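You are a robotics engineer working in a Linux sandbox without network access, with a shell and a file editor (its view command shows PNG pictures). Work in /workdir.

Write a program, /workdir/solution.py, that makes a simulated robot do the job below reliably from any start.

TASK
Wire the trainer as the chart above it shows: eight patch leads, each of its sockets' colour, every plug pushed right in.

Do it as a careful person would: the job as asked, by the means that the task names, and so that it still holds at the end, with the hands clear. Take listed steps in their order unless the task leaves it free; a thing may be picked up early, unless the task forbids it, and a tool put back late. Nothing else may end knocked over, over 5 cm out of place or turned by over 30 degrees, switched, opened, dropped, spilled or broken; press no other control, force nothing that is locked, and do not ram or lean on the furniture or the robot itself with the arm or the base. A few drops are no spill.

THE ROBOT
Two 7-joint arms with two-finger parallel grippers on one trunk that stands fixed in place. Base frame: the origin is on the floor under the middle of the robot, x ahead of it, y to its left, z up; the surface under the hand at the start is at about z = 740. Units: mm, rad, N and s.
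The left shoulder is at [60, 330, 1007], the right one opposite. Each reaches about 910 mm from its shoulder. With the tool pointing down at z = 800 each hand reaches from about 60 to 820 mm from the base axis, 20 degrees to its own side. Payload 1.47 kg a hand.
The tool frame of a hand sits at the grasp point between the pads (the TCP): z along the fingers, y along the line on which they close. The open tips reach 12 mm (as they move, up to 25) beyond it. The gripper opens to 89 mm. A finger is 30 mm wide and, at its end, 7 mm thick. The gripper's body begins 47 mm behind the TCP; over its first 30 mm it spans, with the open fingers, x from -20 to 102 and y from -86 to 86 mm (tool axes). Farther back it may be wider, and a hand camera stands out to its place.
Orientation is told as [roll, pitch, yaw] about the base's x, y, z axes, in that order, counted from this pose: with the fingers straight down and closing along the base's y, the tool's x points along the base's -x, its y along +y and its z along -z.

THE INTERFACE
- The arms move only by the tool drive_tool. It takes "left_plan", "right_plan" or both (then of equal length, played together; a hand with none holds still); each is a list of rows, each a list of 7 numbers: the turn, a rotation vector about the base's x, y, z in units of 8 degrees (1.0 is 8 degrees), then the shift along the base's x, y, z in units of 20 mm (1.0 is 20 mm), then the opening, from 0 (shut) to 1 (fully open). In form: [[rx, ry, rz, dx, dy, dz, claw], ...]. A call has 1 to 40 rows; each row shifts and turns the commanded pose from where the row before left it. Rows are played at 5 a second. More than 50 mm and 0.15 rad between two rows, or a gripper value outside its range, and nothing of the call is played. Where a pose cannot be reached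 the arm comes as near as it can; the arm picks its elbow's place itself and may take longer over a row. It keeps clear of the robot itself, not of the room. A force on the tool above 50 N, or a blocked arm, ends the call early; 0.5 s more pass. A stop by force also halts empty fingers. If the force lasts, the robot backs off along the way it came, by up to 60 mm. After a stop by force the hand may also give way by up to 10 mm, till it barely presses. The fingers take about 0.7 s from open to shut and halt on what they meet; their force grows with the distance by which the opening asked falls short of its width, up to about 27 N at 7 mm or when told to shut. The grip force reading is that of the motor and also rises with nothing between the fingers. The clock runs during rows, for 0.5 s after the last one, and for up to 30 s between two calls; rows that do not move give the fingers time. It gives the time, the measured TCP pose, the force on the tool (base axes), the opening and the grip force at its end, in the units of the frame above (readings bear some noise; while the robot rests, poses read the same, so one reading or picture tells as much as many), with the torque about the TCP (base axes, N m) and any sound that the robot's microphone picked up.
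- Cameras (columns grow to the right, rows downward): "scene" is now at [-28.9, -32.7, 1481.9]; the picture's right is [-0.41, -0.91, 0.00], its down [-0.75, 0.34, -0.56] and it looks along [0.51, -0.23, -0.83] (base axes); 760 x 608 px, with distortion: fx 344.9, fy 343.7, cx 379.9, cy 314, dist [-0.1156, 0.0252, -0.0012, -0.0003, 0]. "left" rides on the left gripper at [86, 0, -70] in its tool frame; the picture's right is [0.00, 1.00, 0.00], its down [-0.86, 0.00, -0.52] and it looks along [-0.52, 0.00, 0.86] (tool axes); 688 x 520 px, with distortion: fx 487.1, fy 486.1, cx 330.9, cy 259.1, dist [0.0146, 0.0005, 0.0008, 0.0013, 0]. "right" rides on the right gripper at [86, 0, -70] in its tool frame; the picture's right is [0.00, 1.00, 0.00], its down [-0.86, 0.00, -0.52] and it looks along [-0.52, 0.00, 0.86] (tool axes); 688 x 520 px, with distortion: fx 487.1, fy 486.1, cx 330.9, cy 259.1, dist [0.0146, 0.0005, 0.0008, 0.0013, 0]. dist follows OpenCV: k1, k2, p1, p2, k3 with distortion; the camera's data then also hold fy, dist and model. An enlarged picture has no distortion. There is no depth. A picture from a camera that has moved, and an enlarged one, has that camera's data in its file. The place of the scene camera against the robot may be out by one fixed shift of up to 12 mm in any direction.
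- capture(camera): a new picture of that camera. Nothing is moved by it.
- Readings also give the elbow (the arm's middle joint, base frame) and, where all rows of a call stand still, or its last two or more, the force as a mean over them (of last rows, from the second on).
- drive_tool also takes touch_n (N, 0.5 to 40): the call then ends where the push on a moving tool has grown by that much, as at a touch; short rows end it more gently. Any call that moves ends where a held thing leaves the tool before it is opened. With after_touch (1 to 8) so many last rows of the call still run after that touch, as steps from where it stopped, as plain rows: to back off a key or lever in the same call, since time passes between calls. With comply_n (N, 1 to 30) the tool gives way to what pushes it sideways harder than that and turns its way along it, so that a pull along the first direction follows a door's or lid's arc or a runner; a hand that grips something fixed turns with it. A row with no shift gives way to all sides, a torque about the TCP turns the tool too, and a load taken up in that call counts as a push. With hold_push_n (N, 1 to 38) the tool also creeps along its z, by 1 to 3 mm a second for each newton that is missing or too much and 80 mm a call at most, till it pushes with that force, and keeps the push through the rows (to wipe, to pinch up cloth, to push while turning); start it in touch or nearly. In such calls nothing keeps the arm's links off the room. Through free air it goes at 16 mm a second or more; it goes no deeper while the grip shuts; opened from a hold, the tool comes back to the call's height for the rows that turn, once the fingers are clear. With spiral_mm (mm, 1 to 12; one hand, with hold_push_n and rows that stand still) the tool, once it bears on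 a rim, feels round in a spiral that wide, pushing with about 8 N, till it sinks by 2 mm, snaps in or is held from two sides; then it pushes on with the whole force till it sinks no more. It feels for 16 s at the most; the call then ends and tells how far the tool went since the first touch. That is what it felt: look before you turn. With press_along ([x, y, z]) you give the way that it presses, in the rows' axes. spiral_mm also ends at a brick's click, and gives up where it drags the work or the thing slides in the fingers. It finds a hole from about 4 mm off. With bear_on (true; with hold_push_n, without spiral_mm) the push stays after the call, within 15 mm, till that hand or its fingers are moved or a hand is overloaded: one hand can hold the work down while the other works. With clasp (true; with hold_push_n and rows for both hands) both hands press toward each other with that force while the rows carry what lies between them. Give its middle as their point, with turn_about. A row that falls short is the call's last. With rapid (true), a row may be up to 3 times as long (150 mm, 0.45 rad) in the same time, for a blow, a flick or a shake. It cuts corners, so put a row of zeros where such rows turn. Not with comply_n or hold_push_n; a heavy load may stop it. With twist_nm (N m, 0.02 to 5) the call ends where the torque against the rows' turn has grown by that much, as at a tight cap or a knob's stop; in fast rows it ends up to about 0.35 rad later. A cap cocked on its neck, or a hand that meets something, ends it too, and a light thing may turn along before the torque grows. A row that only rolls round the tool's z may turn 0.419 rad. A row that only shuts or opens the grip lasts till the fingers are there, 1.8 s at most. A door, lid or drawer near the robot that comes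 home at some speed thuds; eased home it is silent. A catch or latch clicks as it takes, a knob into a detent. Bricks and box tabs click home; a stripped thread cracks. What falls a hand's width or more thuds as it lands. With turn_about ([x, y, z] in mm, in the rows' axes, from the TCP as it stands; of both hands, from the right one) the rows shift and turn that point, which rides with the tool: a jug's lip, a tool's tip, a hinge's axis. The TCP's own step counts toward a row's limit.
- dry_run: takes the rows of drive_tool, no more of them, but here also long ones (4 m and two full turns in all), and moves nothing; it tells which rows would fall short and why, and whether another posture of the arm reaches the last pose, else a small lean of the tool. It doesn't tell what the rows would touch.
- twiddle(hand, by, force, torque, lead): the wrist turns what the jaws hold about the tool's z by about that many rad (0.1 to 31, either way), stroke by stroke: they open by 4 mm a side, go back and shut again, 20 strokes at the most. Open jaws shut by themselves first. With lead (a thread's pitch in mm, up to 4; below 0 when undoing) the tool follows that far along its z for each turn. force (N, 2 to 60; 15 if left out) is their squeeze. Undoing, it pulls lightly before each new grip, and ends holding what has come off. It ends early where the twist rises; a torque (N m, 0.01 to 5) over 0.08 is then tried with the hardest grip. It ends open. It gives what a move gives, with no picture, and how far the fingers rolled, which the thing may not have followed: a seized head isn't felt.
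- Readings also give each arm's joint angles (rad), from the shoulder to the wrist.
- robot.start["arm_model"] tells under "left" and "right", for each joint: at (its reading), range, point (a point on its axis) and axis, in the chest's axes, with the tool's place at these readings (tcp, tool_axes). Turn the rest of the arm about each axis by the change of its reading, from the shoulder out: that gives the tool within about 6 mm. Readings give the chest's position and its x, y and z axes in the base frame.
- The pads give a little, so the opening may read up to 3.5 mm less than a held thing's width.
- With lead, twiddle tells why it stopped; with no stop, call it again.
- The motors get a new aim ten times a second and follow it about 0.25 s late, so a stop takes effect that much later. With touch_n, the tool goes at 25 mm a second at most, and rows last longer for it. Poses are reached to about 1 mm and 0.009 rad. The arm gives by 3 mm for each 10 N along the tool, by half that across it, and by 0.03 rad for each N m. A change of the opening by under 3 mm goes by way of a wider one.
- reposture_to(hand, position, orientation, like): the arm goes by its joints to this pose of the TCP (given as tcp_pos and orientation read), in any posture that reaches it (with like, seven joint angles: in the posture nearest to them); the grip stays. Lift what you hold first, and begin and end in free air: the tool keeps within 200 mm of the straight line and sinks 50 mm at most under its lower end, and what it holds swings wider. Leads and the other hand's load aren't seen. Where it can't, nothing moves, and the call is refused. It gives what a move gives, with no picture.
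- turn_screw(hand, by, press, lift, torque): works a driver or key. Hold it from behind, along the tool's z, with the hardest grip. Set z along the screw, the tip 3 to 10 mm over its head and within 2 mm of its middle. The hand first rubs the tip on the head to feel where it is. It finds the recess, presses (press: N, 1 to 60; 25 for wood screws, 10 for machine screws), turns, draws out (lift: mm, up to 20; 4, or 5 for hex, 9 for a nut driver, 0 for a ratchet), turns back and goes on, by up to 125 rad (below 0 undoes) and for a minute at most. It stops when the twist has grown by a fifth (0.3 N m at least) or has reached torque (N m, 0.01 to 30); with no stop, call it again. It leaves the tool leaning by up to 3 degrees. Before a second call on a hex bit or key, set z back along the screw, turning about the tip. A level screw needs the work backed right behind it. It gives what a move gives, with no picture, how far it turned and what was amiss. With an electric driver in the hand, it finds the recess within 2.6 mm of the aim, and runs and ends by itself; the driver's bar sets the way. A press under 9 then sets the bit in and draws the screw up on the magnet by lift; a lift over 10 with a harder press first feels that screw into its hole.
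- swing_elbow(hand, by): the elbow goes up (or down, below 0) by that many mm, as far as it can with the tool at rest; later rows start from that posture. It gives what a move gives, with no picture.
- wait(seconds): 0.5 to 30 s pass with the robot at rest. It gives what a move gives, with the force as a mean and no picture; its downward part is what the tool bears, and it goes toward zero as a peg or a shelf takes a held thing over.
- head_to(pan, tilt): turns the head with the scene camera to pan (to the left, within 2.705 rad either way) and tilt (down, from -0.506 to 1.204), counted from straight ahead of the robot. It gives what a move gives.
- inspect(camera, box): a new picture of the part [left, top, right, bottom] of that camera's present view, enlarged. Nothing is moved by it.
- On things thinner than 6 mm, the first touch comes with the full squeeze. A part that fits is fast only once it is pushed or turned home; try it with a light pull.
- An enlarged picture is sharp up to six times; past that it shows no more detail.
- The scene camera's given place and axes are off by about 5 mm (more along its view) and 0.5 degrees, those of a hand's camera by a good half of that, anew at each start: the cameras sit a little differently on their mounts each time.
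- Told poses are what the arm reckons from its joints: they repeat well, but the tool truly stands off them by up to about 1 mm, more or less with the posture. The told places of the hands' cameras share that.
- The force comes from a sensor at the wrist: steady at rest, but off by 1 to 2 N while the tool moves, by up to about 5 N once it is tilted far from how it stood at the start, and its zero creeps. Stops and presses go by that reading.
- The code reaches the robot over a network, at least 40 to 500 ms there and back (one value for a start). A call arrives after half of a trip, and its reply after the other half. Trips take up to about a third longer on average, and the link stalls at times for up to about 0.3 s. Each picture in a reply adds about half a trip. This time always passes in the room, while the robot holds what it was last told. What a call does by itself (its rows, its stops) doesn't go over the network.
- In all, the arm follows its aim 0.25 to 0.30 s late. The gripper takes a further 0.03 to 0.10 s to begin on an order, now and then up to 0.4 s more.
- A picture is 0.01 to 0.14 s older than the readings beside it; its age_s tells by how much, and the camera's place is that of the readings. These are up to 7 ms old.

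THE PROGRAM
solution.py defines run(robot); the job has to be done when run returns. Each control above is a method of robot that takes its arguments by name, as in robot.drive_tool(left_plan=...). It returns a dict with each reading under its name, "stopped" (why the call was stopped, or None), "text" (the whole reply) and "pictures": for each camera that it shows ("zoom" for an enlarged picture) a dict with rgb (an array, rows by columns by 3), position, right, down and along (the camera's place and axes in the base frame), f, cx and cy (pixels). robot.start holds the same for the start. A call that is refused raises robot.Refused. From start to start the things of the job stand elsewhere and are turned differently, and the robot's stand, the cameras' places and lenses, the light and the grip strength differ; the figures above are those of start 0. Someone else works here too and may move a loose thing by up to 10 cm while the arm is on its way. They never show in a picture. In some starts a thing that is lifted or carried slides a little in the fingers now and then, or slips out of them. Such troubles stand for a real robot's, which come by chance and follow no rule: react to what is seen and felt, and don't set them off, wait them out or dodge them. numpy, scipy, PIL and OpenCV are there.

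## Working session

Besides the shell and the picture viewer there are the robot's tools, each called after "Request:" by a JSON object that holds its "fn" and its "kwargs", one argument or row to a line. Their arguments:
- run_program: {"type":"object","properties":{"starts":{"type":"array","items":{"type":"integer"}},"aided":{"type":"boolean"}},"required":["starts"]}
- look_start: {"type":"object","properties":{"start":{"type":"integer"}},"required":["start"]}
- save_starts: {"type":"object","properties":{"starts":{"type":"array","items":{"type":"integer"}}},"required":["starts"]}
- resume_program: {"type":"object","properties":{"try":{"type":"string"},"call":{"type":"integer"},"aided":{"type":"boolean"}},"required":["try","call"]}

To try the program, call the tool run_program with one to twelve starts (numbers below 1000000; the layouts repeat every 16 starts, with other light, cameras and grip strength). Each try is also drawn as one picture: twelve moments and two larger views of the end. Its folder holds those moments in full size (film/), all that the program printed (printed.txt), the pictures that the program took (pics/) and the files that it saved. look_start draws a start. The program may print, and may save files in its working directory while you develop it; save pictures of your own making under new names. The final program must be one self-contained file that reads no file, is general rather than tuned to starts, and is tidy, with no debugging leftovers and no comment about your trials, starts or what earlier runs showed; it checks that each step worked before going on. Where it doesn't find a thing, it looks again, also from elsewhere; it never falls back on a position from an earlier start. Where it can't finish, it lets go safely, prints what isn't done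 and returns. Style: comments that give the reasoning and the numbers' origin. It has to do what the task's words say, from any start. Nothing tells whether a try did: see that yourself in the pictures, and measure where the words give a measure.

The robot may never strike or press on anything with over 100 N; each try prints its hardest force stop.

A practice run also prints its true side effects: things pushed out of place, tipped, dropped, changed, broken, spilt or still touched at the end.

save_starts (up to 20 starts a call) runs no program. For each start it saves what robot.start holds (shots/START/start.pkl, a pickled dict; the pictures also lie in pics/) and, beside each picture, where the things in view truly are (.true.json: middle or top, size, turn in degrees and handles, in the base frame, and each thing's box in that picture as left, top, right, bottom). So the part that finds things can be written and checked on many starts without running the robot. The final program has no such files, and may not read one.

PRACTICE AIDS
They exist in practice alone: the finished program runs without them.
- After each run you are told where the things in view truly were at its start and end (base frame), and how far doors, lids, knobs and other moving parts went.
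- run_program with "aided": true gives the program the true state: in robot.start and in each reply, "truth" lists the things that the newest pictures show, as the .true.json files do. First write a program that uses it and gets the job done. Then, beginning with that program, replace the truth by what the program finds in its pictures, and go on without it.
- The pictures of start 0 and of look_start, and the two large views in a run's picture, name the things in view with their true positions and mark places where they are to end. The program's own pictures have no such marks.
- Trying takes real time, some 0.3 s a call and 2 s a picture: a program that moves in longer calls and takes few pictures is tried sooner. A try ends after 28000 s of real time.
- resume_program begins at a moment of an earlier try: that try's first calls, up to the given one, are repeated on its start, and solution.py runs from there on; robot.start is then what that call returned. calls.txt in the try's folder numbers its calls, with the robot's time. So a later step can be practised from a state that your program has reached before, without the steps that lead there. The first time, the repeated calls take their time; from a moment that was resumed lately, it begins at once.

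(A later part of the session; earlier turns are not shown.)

Request:
{"fn": "run_program", "kwargs": {
  "starts": [5,9,4],
  "aided": true
}}

```text
start 5: the program crashed; ended at 107 s after 87 calls; force stops 0; side effects: patch plus lead b is still touched; picture: runs/013_start5/film.png
truly, at the start (base frame, mm): red patch lead middle [282.0, 276.0, 743.0]; red plug middle [332.0, 188.0, 746.0], turned 40.0 degrees; red plug middle [361.0, 212.0, 746.0], turned 40.0 degrees; blue patch lead middle [661.0, 397.0, 743.0]; blue plug middle [634.0, 299.0, 746.0], turned -5.0 degrees; blue plug middle [672.0, 296.0, 746.0], turned -5.0 degrees; yellow patch lead middle [291.0, 438.0, 743.0]; yellow plug middle [282.0, 337.0, 746.0], turned 6.0 degrees; yellow plug middle [320.0, 340.0, 746.0], turned 6.0 degrees; yellow patch lead middle [471.0, -316.0, 743.0]; yellow plug middle [457.0, -216.0, 746.0], turned -3.0 degrees; yellow plug middle [495.0, -218.0, 746.0], turned -3.0 degrees; yellow patch lead middle [459.0, 392.0, 743.0]; yellow plug middle [417.0, 300.0, 746.0], turned -14.0 degrees; yellow plug middle [453.0, 291.0, 746.0], turned -14.0 degrees; green patch lead middle [402.0, -225.0, 743.0]
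truly, at the end (base frame, mm): red patch lead middle [317.0, 299.0, 965.0]; red plug middle [291.0, 338.0, 801.0], turned 157.0 degrees; red plug middle [361.0, 212.0, 1078.0], turned 40.0 degrees; blue patch lead middle [661.0, 397.0, 743.0]; blue plug middle [634.0, 299.0, 746.0], turned -5.0 degrees; blue plug middle [672.0, 296.0, 746.0], turned -5.0 degrees; yellow patch lead middle [291.0, 438.0, 743.0]; yellow plug middle [282.0, 337.0, 746.0], turned 6.0 degrees; yellow plug middle [320.0, 340.0, 746.0], turned 6.0 degrees; yellow patch lead middle [471.0, -316.0, 743.0]; yellow plug middle [457.0, -216.0, 746.0], turned -3.0 degrees; yellow plug middle [495.0, -218.0, 746.0], turned -3.0 degrees; yellow patch lead middle [459.0, 392.0, 743.0]; yellow plug middle [417.0, 300.0, 746.0], turned -14.0 degrees; yellow plug middle [453.0, 291.0, 746.0], turned -14.0 degrees; green patch lead middle [480.0, -163.0, 805.0]
Traceback (most recent call last):
  File "solution.py", line 1702, in run
    try: job.wire(u,l)
         ~~~~~~~~^^^^^
  File "solution.py", line 1618, in wire
    self.first_end(lower, upper)
    ~~~~~~~~~~~~~~^^^^^^^^^^^^^^
  File "solution.py", line 1558, in first_end
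    self.lay_and_insert(way, second)
    ~~~~~~~~~~~~~~~~~~~^^^^^^^^^^^^^
  File "solution.py", line 1684, in lay_and_insert
    sample(self,hand,5,"lifted")
    ~~~~~~^^^^^^^^^^^^^^^^^^^^^^
  File "solution.py", line 1680, in sample
    if t: out.append((r["clock"]-t0,*(t[0]-tail)))
                      ~^^^^^^^^^
KeyError: 'clock'

start 9: the program crashed; ended at 130 s after 72 calls; force stops 0; side effects: patch plus lead a is still touched; picture: runs/013_start9/film.png
truly, at the start (base frame, mm): red patch lead middle [522.0, 179.0, 743.0]; red plug middle [482.0, 86.0, 746.0], turned -13.0 degrees; red plug middle [519.0, 78.0, 746.0], turned -13.0 degrees; blue patch lead middle [657.0, 310.0, 743.0]; blue plug middle [640.0, 210.0, 746.0], turned 1.0 degrees; blue plug middle [678.0, 211.0, 746.0], turned 1.0 degrees; yellow patch lead middle [499.0, 305.0, 743.0]; yellow plug middle [482.0, 204.0, 746.0], turned 1.0 degrees; yellow plug middle [520.0, 205.0, 746.0], turned 1.0 degrees; yellow patch lead middle [590.0, -414.0, 743.0]; yellow plug middle [556.0, -318.0, 746.0], turned 8.0 degrees; yellow plug middle [594.0, -313.0, 746.0], turned 8.0 degrees; yellow patch lead middle [580.0, 278.0, 743.0]; yellow plug middle [564.0, 178.0, 746.0], turned 1.0 degrees; yellow plug middle [602.0, 179.0, 746.0], turned 1.0 degrees; green patch lead middle [457.0, -317.0, 743.0]
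truly, at the end (base frame, mm): red patch lead middle [502.0, 134.0, 951.0]; red plug middle [480.0, 86.0, 1078.0], turned -12.0 degrees; red plug middle [530.0, 102.0, 786.0], turned 75.0 degrees; blue patch lead middle [657.0, 310.0, 743.0]; blue plug middle [640.0, 210.0, 746.0], turned 1.0 degrees; blue plug middle [678.0, 211.0, 746.0], turned 1.0 degrees; yellow patch lead middle [564.0, 180.0, 750.0]; yellow plug middle [463.0, 199.0, 746.0], turned -85.0 degrees; yellow plug middle [468.0, 131.0, 746.0], turned -75.0 degrees; yellow patch lead middle [590.0, -414.0, 743.0]; yellow plug middle [556.0, -318.0, 746.0], turned 8.0 degrees; yellow plug middle [594.0, -313.0, 746.0], turned 8.0 degrees; yellow patch lead middle [580.0, 278.0, 743.0]; yellow plug middle [564.0, 178.0, 746.0], turned 1.0 degrees; yellow plug middle [602.0, 179.0, 746.0], turned 1.0 degrees; green patch lead middle [477.0, -172.0, 773.0]
Traceback (most recent call last):
  File "solution.py", line 1702, in run
    try: job.wire(u,l)
         ~~~~~~~~^^^^^
  File "solution.py", line 1618, in wire
    self.first_end(lower, upper)
    ~~~~~~~~~~~~~~^^^^^^^^^^^^^^
  File "solution.py", line 1558, in first_end
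    self.lay_and_insert(way, second)
    ~~~~~~~~~~~~~~~~~~~^^^^^^^^^^^^^
  File "solution.py", line 1684, in lay_and_insert
    sample(self,hand,5,"lifted")
    ~~~~~~^^^^^^^^^^^^^^^^^^^^^^
  File "solution.py", line 1680, in sample
    if t: out.append((r["clock"]-t0,*(t[0]-tail)))
                      ~^^^^^^^^^
KeyError: 'clock'

start 4: the program crashed; ended at 98 s after 78 calls; force stops 0; side effects: patch plus lead a is still touched; picture: runs/013_start4/film.png
truly, at the start (base frame, mm): red patch lead middle [469.0, 352.0, 745.0]; red plug middle [443.0, 263.0, 746.0], turned -18.0 degrees; red plug middle [468.0, 250.0, 746.0], turned -21.0 degrees; blue patch lead middle [628.0, 492.0, 743.0]; blue plug middle [583.0, 401.0, 746.0], turned -16.0 degrees; blue plug middle [619.0, 391.0, 746.0], turned -16.0 degrees; yellow patch lead middle [343.0, 355.0, 743.0]; yellow plug middle [344.0, 254.0, 746.0], turned 11.0 degrees; yellow plug middle [381.0, 261.0, 746.0], turned 11.0 degrees; yellow patch lead middle [533.0, -272.0, 743.0]; yellow plug middle [504.0, -175.0, 746.0], turned 6.0 degrees; yellow plug middle [542.0, -171.0, 746.0], turned 6.0 degrees; yellow patch lead middle [414.0, 440.0, 743.0]; yellow plug middle [418.0, 339.0, 746.0], turned 13.0 degrees; yellow plug middle [455.0, 348.0, 746.0], turned 13.0 degrees; green patch lead middle [442.0, -129.0, 748.0]
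truly, at the end (base frame, mm): red patch lead middle [438.0, 355.0, 962.0]; red plug middle [443.0, 263.0, 1078.0], turned -18.0 degrees; red plug middle [444.0, 403.0, 798.0], turned 103.0 degrees; blue patch lead middle [628.0, 492.0, 743.0]; blue plug middle [583.0, 401.0, 746.0], turned -16.0 degrees; blue plug middle [619.0, 391.0, 746.0], turned -16.0 degrees; yellow patch lead middle [343.0, 355.0, 743.0]; yellow plug middle [344.0, 254.0, 746.0], turned 11.0 degrees; yellow plug middle [381.0, 261.0, 746.0], turned 11.0 degrees; yellow patch lead middle [533.0, -272.0, 743.0]; yellow plug middle [504.0, -175.0, 746.0], turned 6.0 degrees; yellow plug middle [542.0, -171.0, 746.0], turned 6.0 degrees; yellow patch lead middle [414.0, 440.0, 743.0]; yellow plug middle [418.0, 339.0, 746.0], turned 13.0 degrees; yellow plug middle [455.0, 348.0, 746.0], turned 13.0 degrees; green patch lead middle [461.0, -108.0, 774.0]
Traceback (most recent call last):
  File "solution.py", line 1702, in run
    try: job.wire(u,l)
         ~~~~~~~~^^^^^
  File "solution.py", line 1618, in wire
    self.first_end(lower, upper)
    ~~~~~~~~~~~~~~^^^^^^^^^^^^^^
  File "solution.py", line 1558, in first_end
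    self.lay_and_insert(way, second)
    ~~~~~~~~~~~~~~~~~~~^^^^^^^^^^^^^
  File "solution.py", line 1684, in lay_and_insert
    sample(self,hand,5,"lifted")
    ~~~~~~^^^^^^^^^^^^^^^^^^^^^^
  File "solution.py", line 1680, in sample
    if t: out.append((r["clock"]-t0,*(t[0]-tail)))
                      ~^^^^^^^^^
KeyError: 'clock'
```

```bash
cd /workdir && ls src dev runs && wc -l src/*.py && cat build.sh
```

```text
dev:
base0.py
devlib.py
e1.py
e2.py
e3.py
e4.py
e5.py
e6.py
e7.py
e8.py
e9.py
kin0.py
mt.py
off.py
pv.py
sum.sh

runs:
002_start1
003_start1
004_start1
005_start1
006_start1
007_start1
008_start0
008_start1
008_start2
008_start3
008_start4
008_start5
008_start6
008_start7
009_start10
009_start11
009_start12
009_start13
009_start14
009_start15
009_start8
009_start9
010_start4
010_start5
010_start6
010_start9
011_start4
011_start9
012_start2
012_start4
012_start5
012_start9
013_start4
013_start5
013_start9

src:
10_geometry.py
20_arm.py
30_camera.py
40_trainer.py
45_plugs.py
50_rig.py
55_plans.py
60_job.py
  102 src/10_geometry.py
  137 src/20_arm.py
  143 src/30_camera.py
  141 src/40_trainer.py
  171 src/45_plugs.py
  223 src/50_rig.py
  154 src/55_plans.py
  575 src/60_job.py
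 1646 total
#!/bin/bash
# build.sh [extra files]: dev build with logging
cd /workdir; cat src/*.py dev/devlib.py "$@" > solution.py
```

```bash
cd /workdir && cat src/10_geometry.py src/20_arm.py src/30_camera.py
```

```text
import itertools

import numpy as np
import cv2
from scipy import ndimage
from scipy.optimize import least_squares
from scipy.spatial.transform import Rotation

UP = np.array([0.0, 0.0, 1.0])
TOOL_DOWN = np.diag([-1.0, 1.0, -1.0])   # tool axes (columns) at roll = pitch = yaw = 0
HANDS = ("left", "right")
OTHER, SIDE = {"left": "right", "right": "left"}, {"left": 1, "right": -1}
BENCH_Z = 740.0                          # from the task: where to begin seeking the trainer

# The trainer and its bench, measured from camera pictures (mm). The bench frame has its origin
# on the bench under the middle of the sloping face, x toward the wall, y to the left, z up.
PITCH, ROW_GAP, RING_R = 42.0, 84.0, 9.0
FACE_Z = 90.0                            # height of the face's middle
FACE_N = np.array([-1.0, 0.0, 1.0]) / np.sqrt(2)     # the face slopes at 45 degrees
FACE_UP = np.array([1.0, 0.0, 1.0]) / np.sqrt(2)
BOX_FRONT, BOX_BACK, BOX_SIDE, BOX_TOP = -68.0, 120.0, 184.0, 159.0
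BENCH_FRONT, BENCH_BACK, BENCH_SIDE = -255.0, 240.0, 728.0
# The chart is a board behind the trainer that leans back by 22 degrees.
CHART_FOOT, CHART_UP, CHART_SIDE = np.array([121.0, 0.0, 150.0]), np.array([0.375, 0.0, 0.927]), 210.0
# Sockets 0-7 are the upper row and 8-15 the lower one, each from left to right.
SOCKETS = np.array([FACE_Z * UP + row * ROW_GAP * FACE_UP + [0, (3.5 - i) * PITCH, 0]
                    for row in (0.5, -0.5) for i in range(8)])

# A plug, along its axis from the front face of its body (mm), measured from close pictures.
PIN_LEN, BODY_LEN, PLUG_LEN, BODY_R, TAIL_R = 16.0, 31.0, 42.0, 6.5, 2.8
CORD_LEN = 280.0

# The lower corner of a nearly shut finger pad on the camera's side, in the tool frame.
PAD_CORNER = np.array([15.0, 0.0, 25.0])
FULL_OPEN = 89.0


def unit(v):
    v = np.asarray(v, float)
    return v / np.linalg.norm(v, axis=-1, keepdims=True)


def turn(axis, degrees):
    return Rotation.from_rotvec(unit(axis) * np.radians(degrees)).as_matrix()


def angle_between(Ra, Rb):
    return Rotation.from_matrix(Ra @ Rb.T).magnitude()


def hold_frame(pin, back, slant):
    """Tool axes that hold a plug pointing along `pin`, with the hand on the side `back` of it
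    and `slant` degrees between pin and fingers. The camera is then behind the plug."""
    pin = unit(pin)
    back = unit(back - pin * (back @ pin))
    c, s = np.cos(np.radians(slant)), np.sin(np.radians(slant))
    z, x = c * pin - s * back, -s * pin - c * back
    return np.column_stack([x, np.cross(z, x), z])


def line_of_poses(a, b, step=15.0, step_rad=0.08):
    """Evenly spaced poses (position, axes) after a, up to and including b."""
    rv = Rotation.from_matrix(b[1] @ a[1].T).as_rotvec()
    n = max(1, int(np.ceil(max(np.linalg.norm(b[0] - a[0]) / step, np.linalg.norm(rv) / step_rad))))
    return [(a[0] + (b[0] - a[0]) * k / n, Rotation.from_rotvec(rv * k / n).as_matrix() @ a[1])
            for k in range(1, n + 1)]


class Bench:
    """Where the bench frame lies in the robot's base frame."""

    def __init__(self, origin, yaw):
        self.origin, self.yaw = np.array(origin, float), float(yaw)
        self.axes = turn(UP, np.degrees(yaw))

    def point(self, p):
        return self.origin + np.asarray(p, float) @ self.axes.T

    def way(self, d):
        return np.asarray(d, float) @ self.axes.T

    def local(self, p):
        return (np.asarray(p, float) - self.origin) @ self.axes

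    @staticmethod
    def trainer_gap(q):
        """Distance of bench-frame points from the trainer's case (negative inside)."""
        over_face = (q - FACE_Z * UP) @ FACE_N
        profile = np.maximum.reduce([over_face, BOX_FRONT - q[..., 0], q[..., 0] - BOX_BACK,
                                     q[..., 2] - BOX_TOP])
        side = np.abs(q[..., 1]) - BOX_SIDE
        return np.where((profile > 0) & (side > 0), np.hypot(profile, side), np.maximum(profile, side))

    def gap(self, p):
        """Distance of base-frame points from bench top, trainer, chart, back wall and left wall."""
        q = self.local(p)
        chart = np.hypot(np.maximum((q - CHART_FOOT) @ np.cross(CHART_UP, [0, 1, 0]), 0),
                         np.maximum(np.abs(q[..., 1]) - CHART_SIDE, 0))
        return np.minimum.reduce([q[..., 2], BENCH_BACK - 10 - q[..., 0], BENCH_SIDE - q[..., 1],
                                  self.trainer_gap(q), chart - 10])


class Arm:
    """Kinematics of one arm from robot.start["arm_model"], with spheres for its bulk.

    drive_tool solves the joints locally and stalls at a joint's end, so postures are chosen here."""

    # Spheres: (index of the joint that carries it, offset from that joint's point with all joints
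    # at zero, radius). The radii are generous guesses from the scene camera's view of the arm.
    LINK_BALLS = [(1, (0, 0, 110), 68), (1, (0, 0, 200), 62), (3, (0, 0, 0), 100),
                  (3, (-77, 0, 95), 68), (3, (-77, 0, 180), 55), (3, (-77, 0, 260), 62),
                  (4, (0, 0, 0), 80), (5, (-76, 0, 0), 58), (5, (-76, 0, 60), 48)]
    # Spheres in the tool frame: flange, body, cable box, knuckles, camera and its bracket, fingers.
    HAND_BALLS = [((0, 0, -140), 42), ((0, 22, -100), 38), ((0, -22, -100), 38),
                  ((0, 50, -125), 25), ((0, -50, -125), 25), ((0, 30, -55), 22), ((0, -30, -55), 22),
                  ((86, 0, -72), 22), ((60, 0, -105), 16), ((0, 0, -15), 20), ((0, 0, 10), 10)]

    def __init__(self, start, hand):
        model, chest = start["arm_model"][hand], np.array(start["chest position"], float)
        self.hand = hand
        self.limits = np.array(model["range"], float)
        # Beyond these the wrist folds into the forearm, and the forearm into the upper arm.
        self.limits[5, 1] = min(self.limits[5, 1], 2.45)
        self.limits[3, 1] = min(self.limits[3, 1], 3.0)
        self._set(np.array(model["point"]) + chest, unit(model["axis"]), np.array(model["tcp"]) + chest,
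                  Rotation.from_matrix(np.array(model["tool_axes"]).T).as_matrix())
        tcp, axes, points, joint_axes, _ = self.chain(-np.array([model["at"]], float))
        self._set(points[0], joint_axes[0], tcp[0], axes[0])
        self.shoulder = self.points[0]
        self.radii = np.array([b[2] for b in self.LINK_BALLS] + [b[1] for b in self.HAND_BALLS], float)
        self.rng = np.random.default_rng(1)

    def _set(self, points, axes, tcp, tool):
        self.points, self.axes, self.tcp, self.tool = points, axes, tcp, tool
        self.skew = [np.cross(np.eye(3), a) for a in axes]

    def chain(self, Q):
        """For postures Q (n x 7): TCP, tool axes, joint points, joint axes and link rotations."""
        R, t = np.broadcast_to(np.eye(3), (len(Q), 3, 3)), np.zeros((len(Q), 3))
        points, axes, links = [], [], []
        sin, cos = np.sin(Q), np.cos(Q)
        for i, K in enumerate(self.skew):
            p = R @ self.points[i] + t
            points.append(p)
            axes.append(R @ self.axes[i])
            R = R @ (np.eye(3) + sin[:, i, None, None] * K + (1 - cos[:, i, None, None]) * (K @ K))
            t = p - R @ self.points[i]
            links.append(R)
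        return R @ self.tcp + t, R @ self.tool, np.stack(points, 1), np.stack(axes, 1), links

    def pose(self, q):
        tcp, axes = self.chain(np.array([q], float))[:2]
        return tcp[0], axes[0]

    def balls(self, Q):
        tcp, axes, points, _, links = self.chain(Q)
        return np.stack([points[:, j] + links[j] @ np.array(o, float) for j, o, _ in self.LINK_BALLS]
                        + [tcp + axes @ np.array(o, float) for o, _ in self.HAND_BALLS], 1)

    @staticmethod
    def _jacobian(tcp, points, axes):
        # Lengths count in units of 300 mm, so that they weigh about as much as radians.
        return np.concatenate([np.cross(axes, tcp[:, None] - points) / 300, axes], 2).transpose(0, 2, 1)

    def solve(self, pose, Q, rounds=40):
        """Damped least squares from each posture of Q. Returns the postures and which arrived."""
        Q = np.array(Q, float)
        low, high = self.limits[:, 0] + 0.06, self.limits[:, 1] - 0.06
        for _ in range(rounds + 1):
            tcp, R, points, axes, _ = self.chain(Q)
            miss = np.hstack([(pose[0] - tcp) / 300,
                              Rotation.from_matrix(pose[1] @ R.transpose(0, 2, 1)).as_rotvec()])
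            size = np.linalg.norm(miss, axis=1, keepdims=True)
            if size.max() < 5e-4:
                break
            J = self._jacobian(tcp, points, axes)
            # A joint near its end is moved less, and the spare freedom is used to lead it away.
            near = np.clip(1 - (high - Q) / 0.4, 0, 1) - np.clip(1 - (Q - low) / 0.4, 0, 1)
            away = -0.25 * near * np.abs(near) * np.minimum(1, 8 * size)
            W = J * (1.02 - np.abs(near) ** 2)[:, None]
            want = miss * np.minimum(1, 0.5 / (size + 1e-9)) - (J @ away[..., None])[..., 0]
            dual = np.linalg.solve(W @ J.transpose(0, 2, 1) + 4e-4 * np.eye(6), want[..., None])
            step = away + (W.transpose(0, 2, 1) @ dual)[..., 0]
            Q = np.clip(Q + step / np.maximum(1, np.abs(step).max(1, keepdims=True) / 0.6), low, high)
        return Q, size[:, 0] < 2e-3

    def postures(self, pose, near=None, count=48):
        """A spread of postures that reach the pose."""
        if np.linalg.norm(pose[0] - 247 * pose[1][:, 2] - self.shoulder) > 725:
            return np.zeros((0, 7))     # the wrist, 247 mm behind the TCP, is out of reach
        seeds = self.rng.uniform([-2.6, -1.2, -2.6, 1.0, -3, -1.3, -3], [2.6, 1.2, 2.6, 2.5, 3, 1.9, 3], (count, 7))
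        if near is not None:
            seeds[:count // 3] = near + self.rng.normal(size=(count // 3, 7)) * 0.45
            seeds[0] = near
        Q, ok = self.solve(pose, np.clip(seeds, *self.limits.T))
        return Q[ok]

    def follow(self, Q, poses):
        """Carry postures along a line of poses. Returns all steps (poses x n x 7) and which got through."""
        steps, good = [], np.ones(len(Q), bool)
        for pose in poses:
            nxt, ok = self.solve(pose, Q, 8)
            good &= ok & (np.abs(nxt - Q).max(1) < 0.45)
            Q = nxt
            steps.append(Q)
        return np.array(steps), good

    def strain(self, Q):
        """A cost that grows near the ends of the joints and near singular postures."""
        tcp, _, points, axes, _ = self.chain(Q)
        weakest = np.linalg.svd(self._jacobian(tcp, points, axes), compute_uv=False)[:, -1]
        room = np.minimum(Q - self.limits[:, 0], self.limits[:, 1] - Q)
        return (6 * (np.clip(1 - room / 0.45, 0, 1) ** 2).sum(1)
                + 8 * np.clip(1 - weakest / 0.25, 0, 1) ** 2)

    def clearance(self, Q, bench, other=None):
        """Per posture: how far the links, and how far the hand, stay from the room and the robot."""
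        B, r, n = self.balls(Q), self.radii, len(self.LINK_BALLS)
        gap = bench.gap(B) if bench is not None else B[..., 2] - 900
        # The mast of the head stands at x = -100; the arm's own column is under its shoulder.
        gap = np.minimum(gap, np.hypot(B[..., 0] + 100, B[..., 1]) - np.where(B[..., 2] > 1350, 130, 60))
        column = B[:, 3:] - self.shoulder
        column[..., 2] = np.maximum(column[..., 2], 0)
        gap[:, 3:] = np.minimum(gap[:, 3:], np.linalg.norm(column, axis=2) - 85)
        upper = np.linalg.norm(B[:, 6:, None] - B[:, None, :3], axis=3) - r[:3]
        gap[:, 6:] = np.minimum(gap[:, 6:], upper.min(2))
        fore = np.linalg.norm(B[:, n:, None] - B[:, None, 3:6], axis=3) - r[3:6]
        gap[:, n:] = np.minimum(gap[:, n:], fore.min(2) + 10)
        if other is not None:
            gap = np.minimum(gap, (np.linalg.norm(B[:, :, None] - other[0], axis=3) - other[1]).min(2) - 15)
        gap -= r
        return gap[:, :n].min(1), gap[:, n:].min(1)

    def bulk(self, q):
        """Centres and radii of the whole arm at a posture, as an obstacle for the other one."""
        column = self.shoulder + np.outer([0, -120, -240], UP)
        return np.vstack([self.balls(np.array([q], float))[0], column]), np.r_[self.radii, 105, 70, 70]


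class View:
    """One picture with its camera's place, for going between pixels and the base frame."""

    def __init__(self, picture):
        self.rgb = np.asarray(picture["rgb"], np.uint8)
        self.eye = np.array(picture["position"], float)
        self.axes = np.column_stack([picture["right"], picture["down"], picture["along"]]).astype(float)
        self.K = np.array([[picture["f"], 0, picture["cx"]],
                           [0, picture.get("fy", picture["f"]), picture["cy"]], [0, 0, 1.0]])
        self.dist = np.array(picture.get("dist", np.zeros(5)), float)
        self.size = np.array(self.rgb.shape[1::-1])
        self.fingers = []       # corners of the solids of the camera's own gripper
        self._colours = None

    def project(self, points):
        p = (np.asarray(points, float) - self.eye) @ self.axes
        n = p[..., :2] / np.maximum(p[..., 2:], 1e-3)
        r2 = np.minimum((n ** 2).sum(-1, keepdims=True), 3.0)
        k1, k2, p1, p2, k3 = self.dist
        x, y = n[..., :1], n[..., 1:]
        n = n * (1 + r2 * (k1 + r2 * (k2 + r2 * k3))) + (r2 < 3.0) * np.concatenate(
            [2 * p1 * x * y + p2 * (r2 + 2 * x * x), p1 * (r2 + 2 * y * y) + 2 * p2 * x * y], -1)
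        return np.clip(n * np.diag(self.K)[:2] + self.K[:2, 2], -1e4, 1e4)

    def shows(self, points, margin=0):
        uv = self.project(points)
        return ((uv >= margin) & (uv <= self.size - 1 - margin)).all(-1)

    def rays(self, pixels):
        n = cv2.undistortPoints(np.asarray(pixels, float).reshape(-1, 1, 2), self.K, self.dist)[:, 0]
        return unit(np.column_stack([n, np.ones(len(n))]) @ self.axes.T)

    def on_plane(self, pixels, point, normal=UP):
        d = self.rays(pixels)
        return self.eye + d * (((point - self.eye) @ normal) / (d @ normal))[:, None]

    def sample(self, image, points):
        """Values of an image at the pixels of base-frame points (a x b x 3); 0 outside it."""
        uv = self.project(points).astype(np.float32)
        return cv2.remap(image, uv[..., 0], uv[..., 1], cv2.INTER_LINEAR)

    def colours(self):
        """For each lead colour, how surely (0 to 1) each pixel has it."""
        if self._colours is None:
            self._colours = colour_maps(self.rgb)
        return self._colours


# Hue (degrees), hue tolerance and least saturation of each colour. Bench, walls and the trainer's
# case stay under these saturations once the picture's colour cast is taken out.
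COLOURS = {"red": (0, 22, 0.42), "yellow": (47, 17, 0.45), "green": (140, 35, 0.33), "blue": (217, 20, 0.52)}


def colour_maps(rgb):
    image = cv2.GaussianBlur(rgb.astype(np.float32), (0, 0), 0.7)
    few = image[::6, ::6].reshape(-1, 3)
    few = few[(few.min(1) > 0.55 * few.max(1)) & (few.max(1) > 50)]
    if len(few) > 100:
        grey = np.median(few / few.mean(1, keepdims=True), axis=0)
        image = image / grey.astype(np.float32) ** 0.7
    hue, sat, val = cv2.split(cv2.cvtColor(image / 255, cv2.COLOR_RGB2HSV))
    lit = np.clip((val - 0.09) / 0.05, 0, 1)
    return {name: (np.clip((tol - np.abs((hue - h + 180) % 360 - 180)) / 8 + 0.5, 0, 1)
                   * np.clip((sat - s) / 0.24 + 0.5, 0, 1) * lit).astype(np.float32)
            for name, (h, tol, s) in COLOURS.items()}


class Mount:
    """The true place of a hand camera on its gripper. The told one is out by a few mm, which is
    more than a socket allows; the open fingers, whose place is known, show by how much."""

    def __init__(self, picture, pose):
        view = View(picture)
        self.eye, self.axes = (view.eye - pose[0]) @ pose[1], pose[1].T @ view.axes
        self.known = False

    def view(self, picture, pose, width):
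        view = View(picture)
        view.eye, view.axes = pose[0] + pose[1] @ self.eye, pose[1] @ self.axes
        tip = 25 - 13 * (width / FULL_OPEN) ** 3        # the fingers swing back as they open
        view.fingers = [pose[0] + np.array([(x, side * (width / 2 + y), tip - z) for x in (-16, 16)
                                            for y, z in ((-1, -1), (8, -1), (24, 42), (-6, 42), (24, 70), (-6, 70))])
                        @ pose[1].T for side in (-1, 1)]
        return view

    @staticmethod
    def finger_edges(width):
        """Outline edges of the open fingers in the tool frame: two ends and a point off the finger.
        They are the fingertip, the pad's end and the pad's far side."""
        edges = []
        for s in (-1, 1):
            y = s * width / 2
            edges += [((15.0, y + s * 3, 11.4), (15.0, y + s * 6, 11.4), (15.0, y + s * 4, 20)),
                      ((6.0, y, 11.4), (-9.0, y, 11.4), (0, y - s * 8, 11.4)),
                      ((-14.5, y, 5.0), (-14.5, y, -7.0), (-14.5, y - s * 8, 0))]
        return np.array(edges)

    def learn(self, picture, width):
        """Fit place and roll to the fingers' outline. False if the background is too dark for it."""
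        view = View(picture)
        grey = cv2.GaussianBlur(view.rgb.max(2).astype(np.float32), (0, 0), 0.8)
        edges = self.finger_edges(width)
        along = np.linspace(0, 1, 9)[:, None]

        def outline(x):
            view.eye, view.axes = self.eye + x[:3], self.axes @ turn(UP, x[3])
            uv = view.project(edges)
            normal = unit((uv[:, 1] - uv[:, 0])[:, ::-1] * [1, -1])
            normal *= np.sign(((uv[:, 2] - uv[:, 0]) * normal).sum(1))[:, None]
            return uv[:, None, 0] + along * (uv[:, None, 1] - uv[:, None, 0]), normal

        def pick(image, uv):
            return cv2.remap(image, *uv.astype(np.float32).transpose(2, 0, 1), cv2.INTER_LINEAR)

        # A coarse search for the offset that puts dark inside the outline and light outside it.
        dark = cv2.GaussianBlur((grey < 0.5 * np.percentile(grey, 60)).astype(np.float32), (0, 0), 2.0)
        normal = outline(np.zeros(4))[1]
        steps = np.arange(-7, 7.1, 0.7)
        tries = np.array([self.axes @ (a, b, c) for a in steps for b in steps for c in steps[::2]])
        uv = view.project(edges[None, :, :2].mean(2) - tries[:, None])
        x = np.r_[tries[(pick(dark, uv - 3 * normal) - pick(dark, uv + 3 * normal)).sum(1).argmax()], 0]
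        for span in (7, 4):
            spots, normal = outline(x)
            t = np.arange(-span, span + 0.1, 0.5)
            uv = (spots[:, :, None] + t[:, None] * normal[:, None, None]).reshape(-1, len(t), 2)
            slope = np.gradient(pick(grey, uv), axis=1)
            weight = np.clip(slope - 0.6 * slope.max(1, keepdims=True), 0, None) + 1e-9
            found = ((uv * weight[..., None]).sum(1) / weight.sum(1, keepdims=True)).reshape(spots.shape)
            sharp = (slope.max(1) > 3).reshape(spots.shape[:2])

            def misfit(x):
                spots, normal = outline(x)
                return np.r_[(((spots - found) * normal[:, None]).sum(2) * sharp).ravel(), x[3]]

            fit = least_squares(misfit, x, loss="soft_l1", f_scale=0.5)
            x = fit.x
        good = sharp & (np.abs(fit.fun[:-1]).reshape(sharp.shape) < 1.2)
        if good.sum(1).min() < 5:
            return False
        self.eye, self.axes, self.known = self.eye + x[:3], self.axes @ turn(UP, x[3]), True
        return True
```

```bash
cd /workdir && cat src/40_trainer.py
```

```text
def round_blobs(view):
    """Pixel centres of the filled round patches of any lead colour."""
    found = []
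    for chance in view.colours().values():
        for outline in cv2.findContours((chance > 0.5).astype(np.uint8), cv2.RETR_EXTERNAL, cv2.CHAIN_APPROX_NONE)[0]:
            if len(outline) >= 10:
                centre, (a, b), _ = cv2.fitEllipse(outline)
                if a * b > 8 and min(a, b) > 0.5 * max(a, b) \
                        and abs(cv2.contourArea(outline) / (np.pi * a * b / 4) - 1) < 0.12:
                    found.append(centre)
    return np.array(found).reshape(-1, 2)


def find_trainer(view, bench_z):
    """The bench frame from the grid of sockets in a wide picture, or None."""
    blobs = round_blobs(view)
    if len(blobs) < 12:
        return None
    # Every blob is tried as every socket, at each turn of the trainer.
    best = (0, None, None)
    for yaw in np.radians(np.arange(-45, 46, 3)):
        grid = Bench(np.zeros(3), yaw).point(SOCKETS)
        origins = np.vstack([view.on_plane(blobs, (bench_z + g[2]) * UP) - g for g in grid])
        gaps = np.linalg.norm(view.project(origins[:, None] + grid)[:, :, None] - blobs, axis=3).min(2)
        gaps *= np.linalg.norm(origins - view.eye, axis=1)[:, None] / view.K[0, 0]
        score = np.clip(15 - gaps, 0, None).sum(1)
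        if score.max() > best[0]:
            best = (score.max(), origins[score.argmax()], yaw)
    if best[1] is None:
        return None
    x = np.r_[best[1], best[2]]
    for limit in (15, 6):
        gaps = np.linalg.norm(view.project(Bench(x[:3], x[3]).point(SOCKETS))[:, None] - blobs, axis=2)
        seen = gaps.min(1) * np.linalg.norm(x[:3] - view.eye) / view.K[0, 0] < limit
        # With an end column unseen the grid could as well lie one pitch further on.
        if seen.sum() < 12 or not seen[[0, 8]].any() or not seen[[7, 15]].any():
            return None
        match = blobs[gaps.argmin(1)[seen]]
        x = least_squares(lambda x: (view.project(Bench(x[:3], x[3]).point(SOCKETS[seen])) - match).ravel(),
                          x, loss="soft_l1", x_scale=[1, 1, 1, 0.01]).x
    return Bench(x[:3], x[3])


def socket_colours(view, bench):
    """The colour of each socket's ring, None where it is hidden."""
    t = np.linspace(0, 2 * np.pi, 16, endpoint=False)[:, None]
    rings = bench.point(SOCKETS[:, None] + 5.8 * (np.cos(t) * FACE_UP + np.sin(t) * [0, 1, 0]))
    share = np.array([view.sample(chance, rings).mean(1) for chance in view.colours().values()])
    return [list(COLOURS)[s.argmax()] if s.max() > 0.55 else None for s in share.T]


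def face_patch(view, bench, image, centre, half, step):
    """A square of the trainer's face, seen straight on: rows go up the slope, columns to the left."""
    t = np.arange(-half, half + step / 2, step)
    return view.sample(image, bench.point(centre + t[:, None, None] * FACE_UP + t[None, :, None] * [0, 1, 0])), t


def find_ring(view, bench, socket, colour, reach=9.0):
    """Where a socket's ring lies on the face as this picture shows it (bench frame), or None.
    A lead or a finger may cover up to about a third of its rim."""
    step = 0.3
    if colour is None or not view.shows(bench.point(SOCKETS[socket]), 20):
        return None
    patch, t = face_patch(view, bench, view.colours()[colour], SOCKETS[socket], reach + 13, step)
    k = np.arange(-40, 41) * step
    r = np.hypot(k[:, None], k)
    band, beyond = (r > 4.0) & (r < RING_R - 0.5), (r > RING_R + 0.7) & (r < 12)
    score = cv2.filter2D(patch, -1, (band / band.sum() - beyond / beyond.sum()).astype(np.float32))
    score[np.hypot(t[:, None], t) > reach] = -1
    if score.max() < 0.45:
        return None
    centre = np.array(np.unravel_index(score.argmax(), score.shape), float)
    # The rim, where the colour falls to half, is sampled all round and a circle is fitted to it.
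    a = np.linspace(0, 2 * np.pi, 60, endpoint=False)
    ways, radii = np.column_stack([np.cos(a), np.sin(a)]), np.arange(RING_R - 2.4, RING_R + 2.41, 0.2)
    spokes = ndimage.map_coordinates(patch, (centre + ways[:, None] * radii[:, None] / step).transpose(2, 0, 1), order=1)
    clean = (spokes[:, :4].min(1) > 0.6) & (spokes[:, -4:].max(1) < 0.3)
    if clean.sum() < 36:
        return None
    rim = radii[0] + 0.2 * ((spokes > 0.5).sum(1) - 0.5)
    fit = least_squares(lambda x: (ways @ x[:2] + x[2] - rim)[clean], [0, 0, RING_R], loss="cauchy", f_scale=0.2)
    if (np.abs(fit.fun) < 0.4).sum() < 34 or abs(fit.x[2] - RING_R) > 0.9:
        return None
    up, left = t[0] + centre * step + fit.x[:2]
    return SOCKETS[socket] + up * FACE_UP + [0, left, 0]


def ring_pixels(view, bench, colours, sockets=range(16), reach=9.0):
    """{socket: pixel} for the rings that a hand camera's picture shows clearly."""
    rings = {s: find_ring(view, bench, s, colours[s], reach) for s in sockets}
    return {s: view.project(bench.point(p)) for s, p in rings.items() if p is not None}


def refit_bench(bench, sightings, free_yaw=True):
    """The bench frame that best fits [(view, {socket: pixel})], held lightly to the old one."""
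    def misfit(x):
        trial = Bench(x[:3], x[3])
        off = [(view.project(trial.point(SOCKETS[list(seen)])) - np.array(list(seen.values()))).ravel()
               for view, seen in sightings if seen]
        return np.concatenate(off + [(x[:3] - bench.origin) * 0.05, [(x[3] - bench.yaw) * (5 if free_yaw else 500)]])

    x = least_squares(misfit, np.r_[bench.origin, bench.yaw], loss="soft_l1", x_scale=[1, 1, 1, 0.01]).x
    return Bench(x[:3], x[3])


def read_chart(view, bench, colours):
    """The (upper socket, lower socket) pairs that the chart joins, or None if it can't be read.

    The chart draws the sockets as two rows of eight dots in the trainer's order, and each lead as
    a straight line in its colour. It is read in its own plane, at 1 mm a pixel."""
    left, up = np.arange(230, -230, -1.0), np.arange(330, 0, -1.0)
    board = bench.point(CHART_FOOT + up[:, None, None] * CHART_UP + left[None, :, None] * [0, 1, 0])
    maps = {name: view.sample(chance, board) for name, chance in view.colours().items()}
    disc = cv2.getStructuringElement(cv2.MORPH_ELLIPSE, (17, 17)).astype(np.float32)
    dots = []
    for name, chance in maps.items():
        # Lines fill under half of a 17 mm disc, even where they cross. The key's bars pass for
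        # dots, but they come below the sixteen real ones.
        labels, n = ndimage.label(cv2.filter2D(chance, -1, disc / disc.sum()) > 0.6)
        dots += [(*ndimage.center_of_mass(labels == k), name) for k in range(1, n + 1)]
    dots.sort(key=lambda d: d[0])
    if len(dots) < 16:
        return None
    dots = sorted(dots[:8], key=lambda d: d[1]) + sorted(dots[8:16], key=lambda d: d[1])
    if [d[2] for d in dots] != list(colours):
        return None
    pairs, t = [], np.linspace(0.15, 0.85, 50)[:, None]
    for upper in range(8):
        drawn = {}
        near = ndimage.maximum_filter(maps[colours[upper]], 5)
        for lower in range(8, 16):
            if colours[lower] == colours[upper]:
                line = np.array(dots[upper][:2]) * (1 - t) + np.array(dots[lower][:2]) * t
                drawn[lower] = (ndimage.map_coordinates(near, line.T, order=1) > 0.2).mean()
        lower = max(drawn, key=drawn.get)
        if drawn.pop(lower) < 0.75 or max(drawn.values(), default=0) > 0.6:
            return None
        pairs.append((upper, lower))
    return pairs if len({lower for _, lower in pairs}) == 8 else None
```

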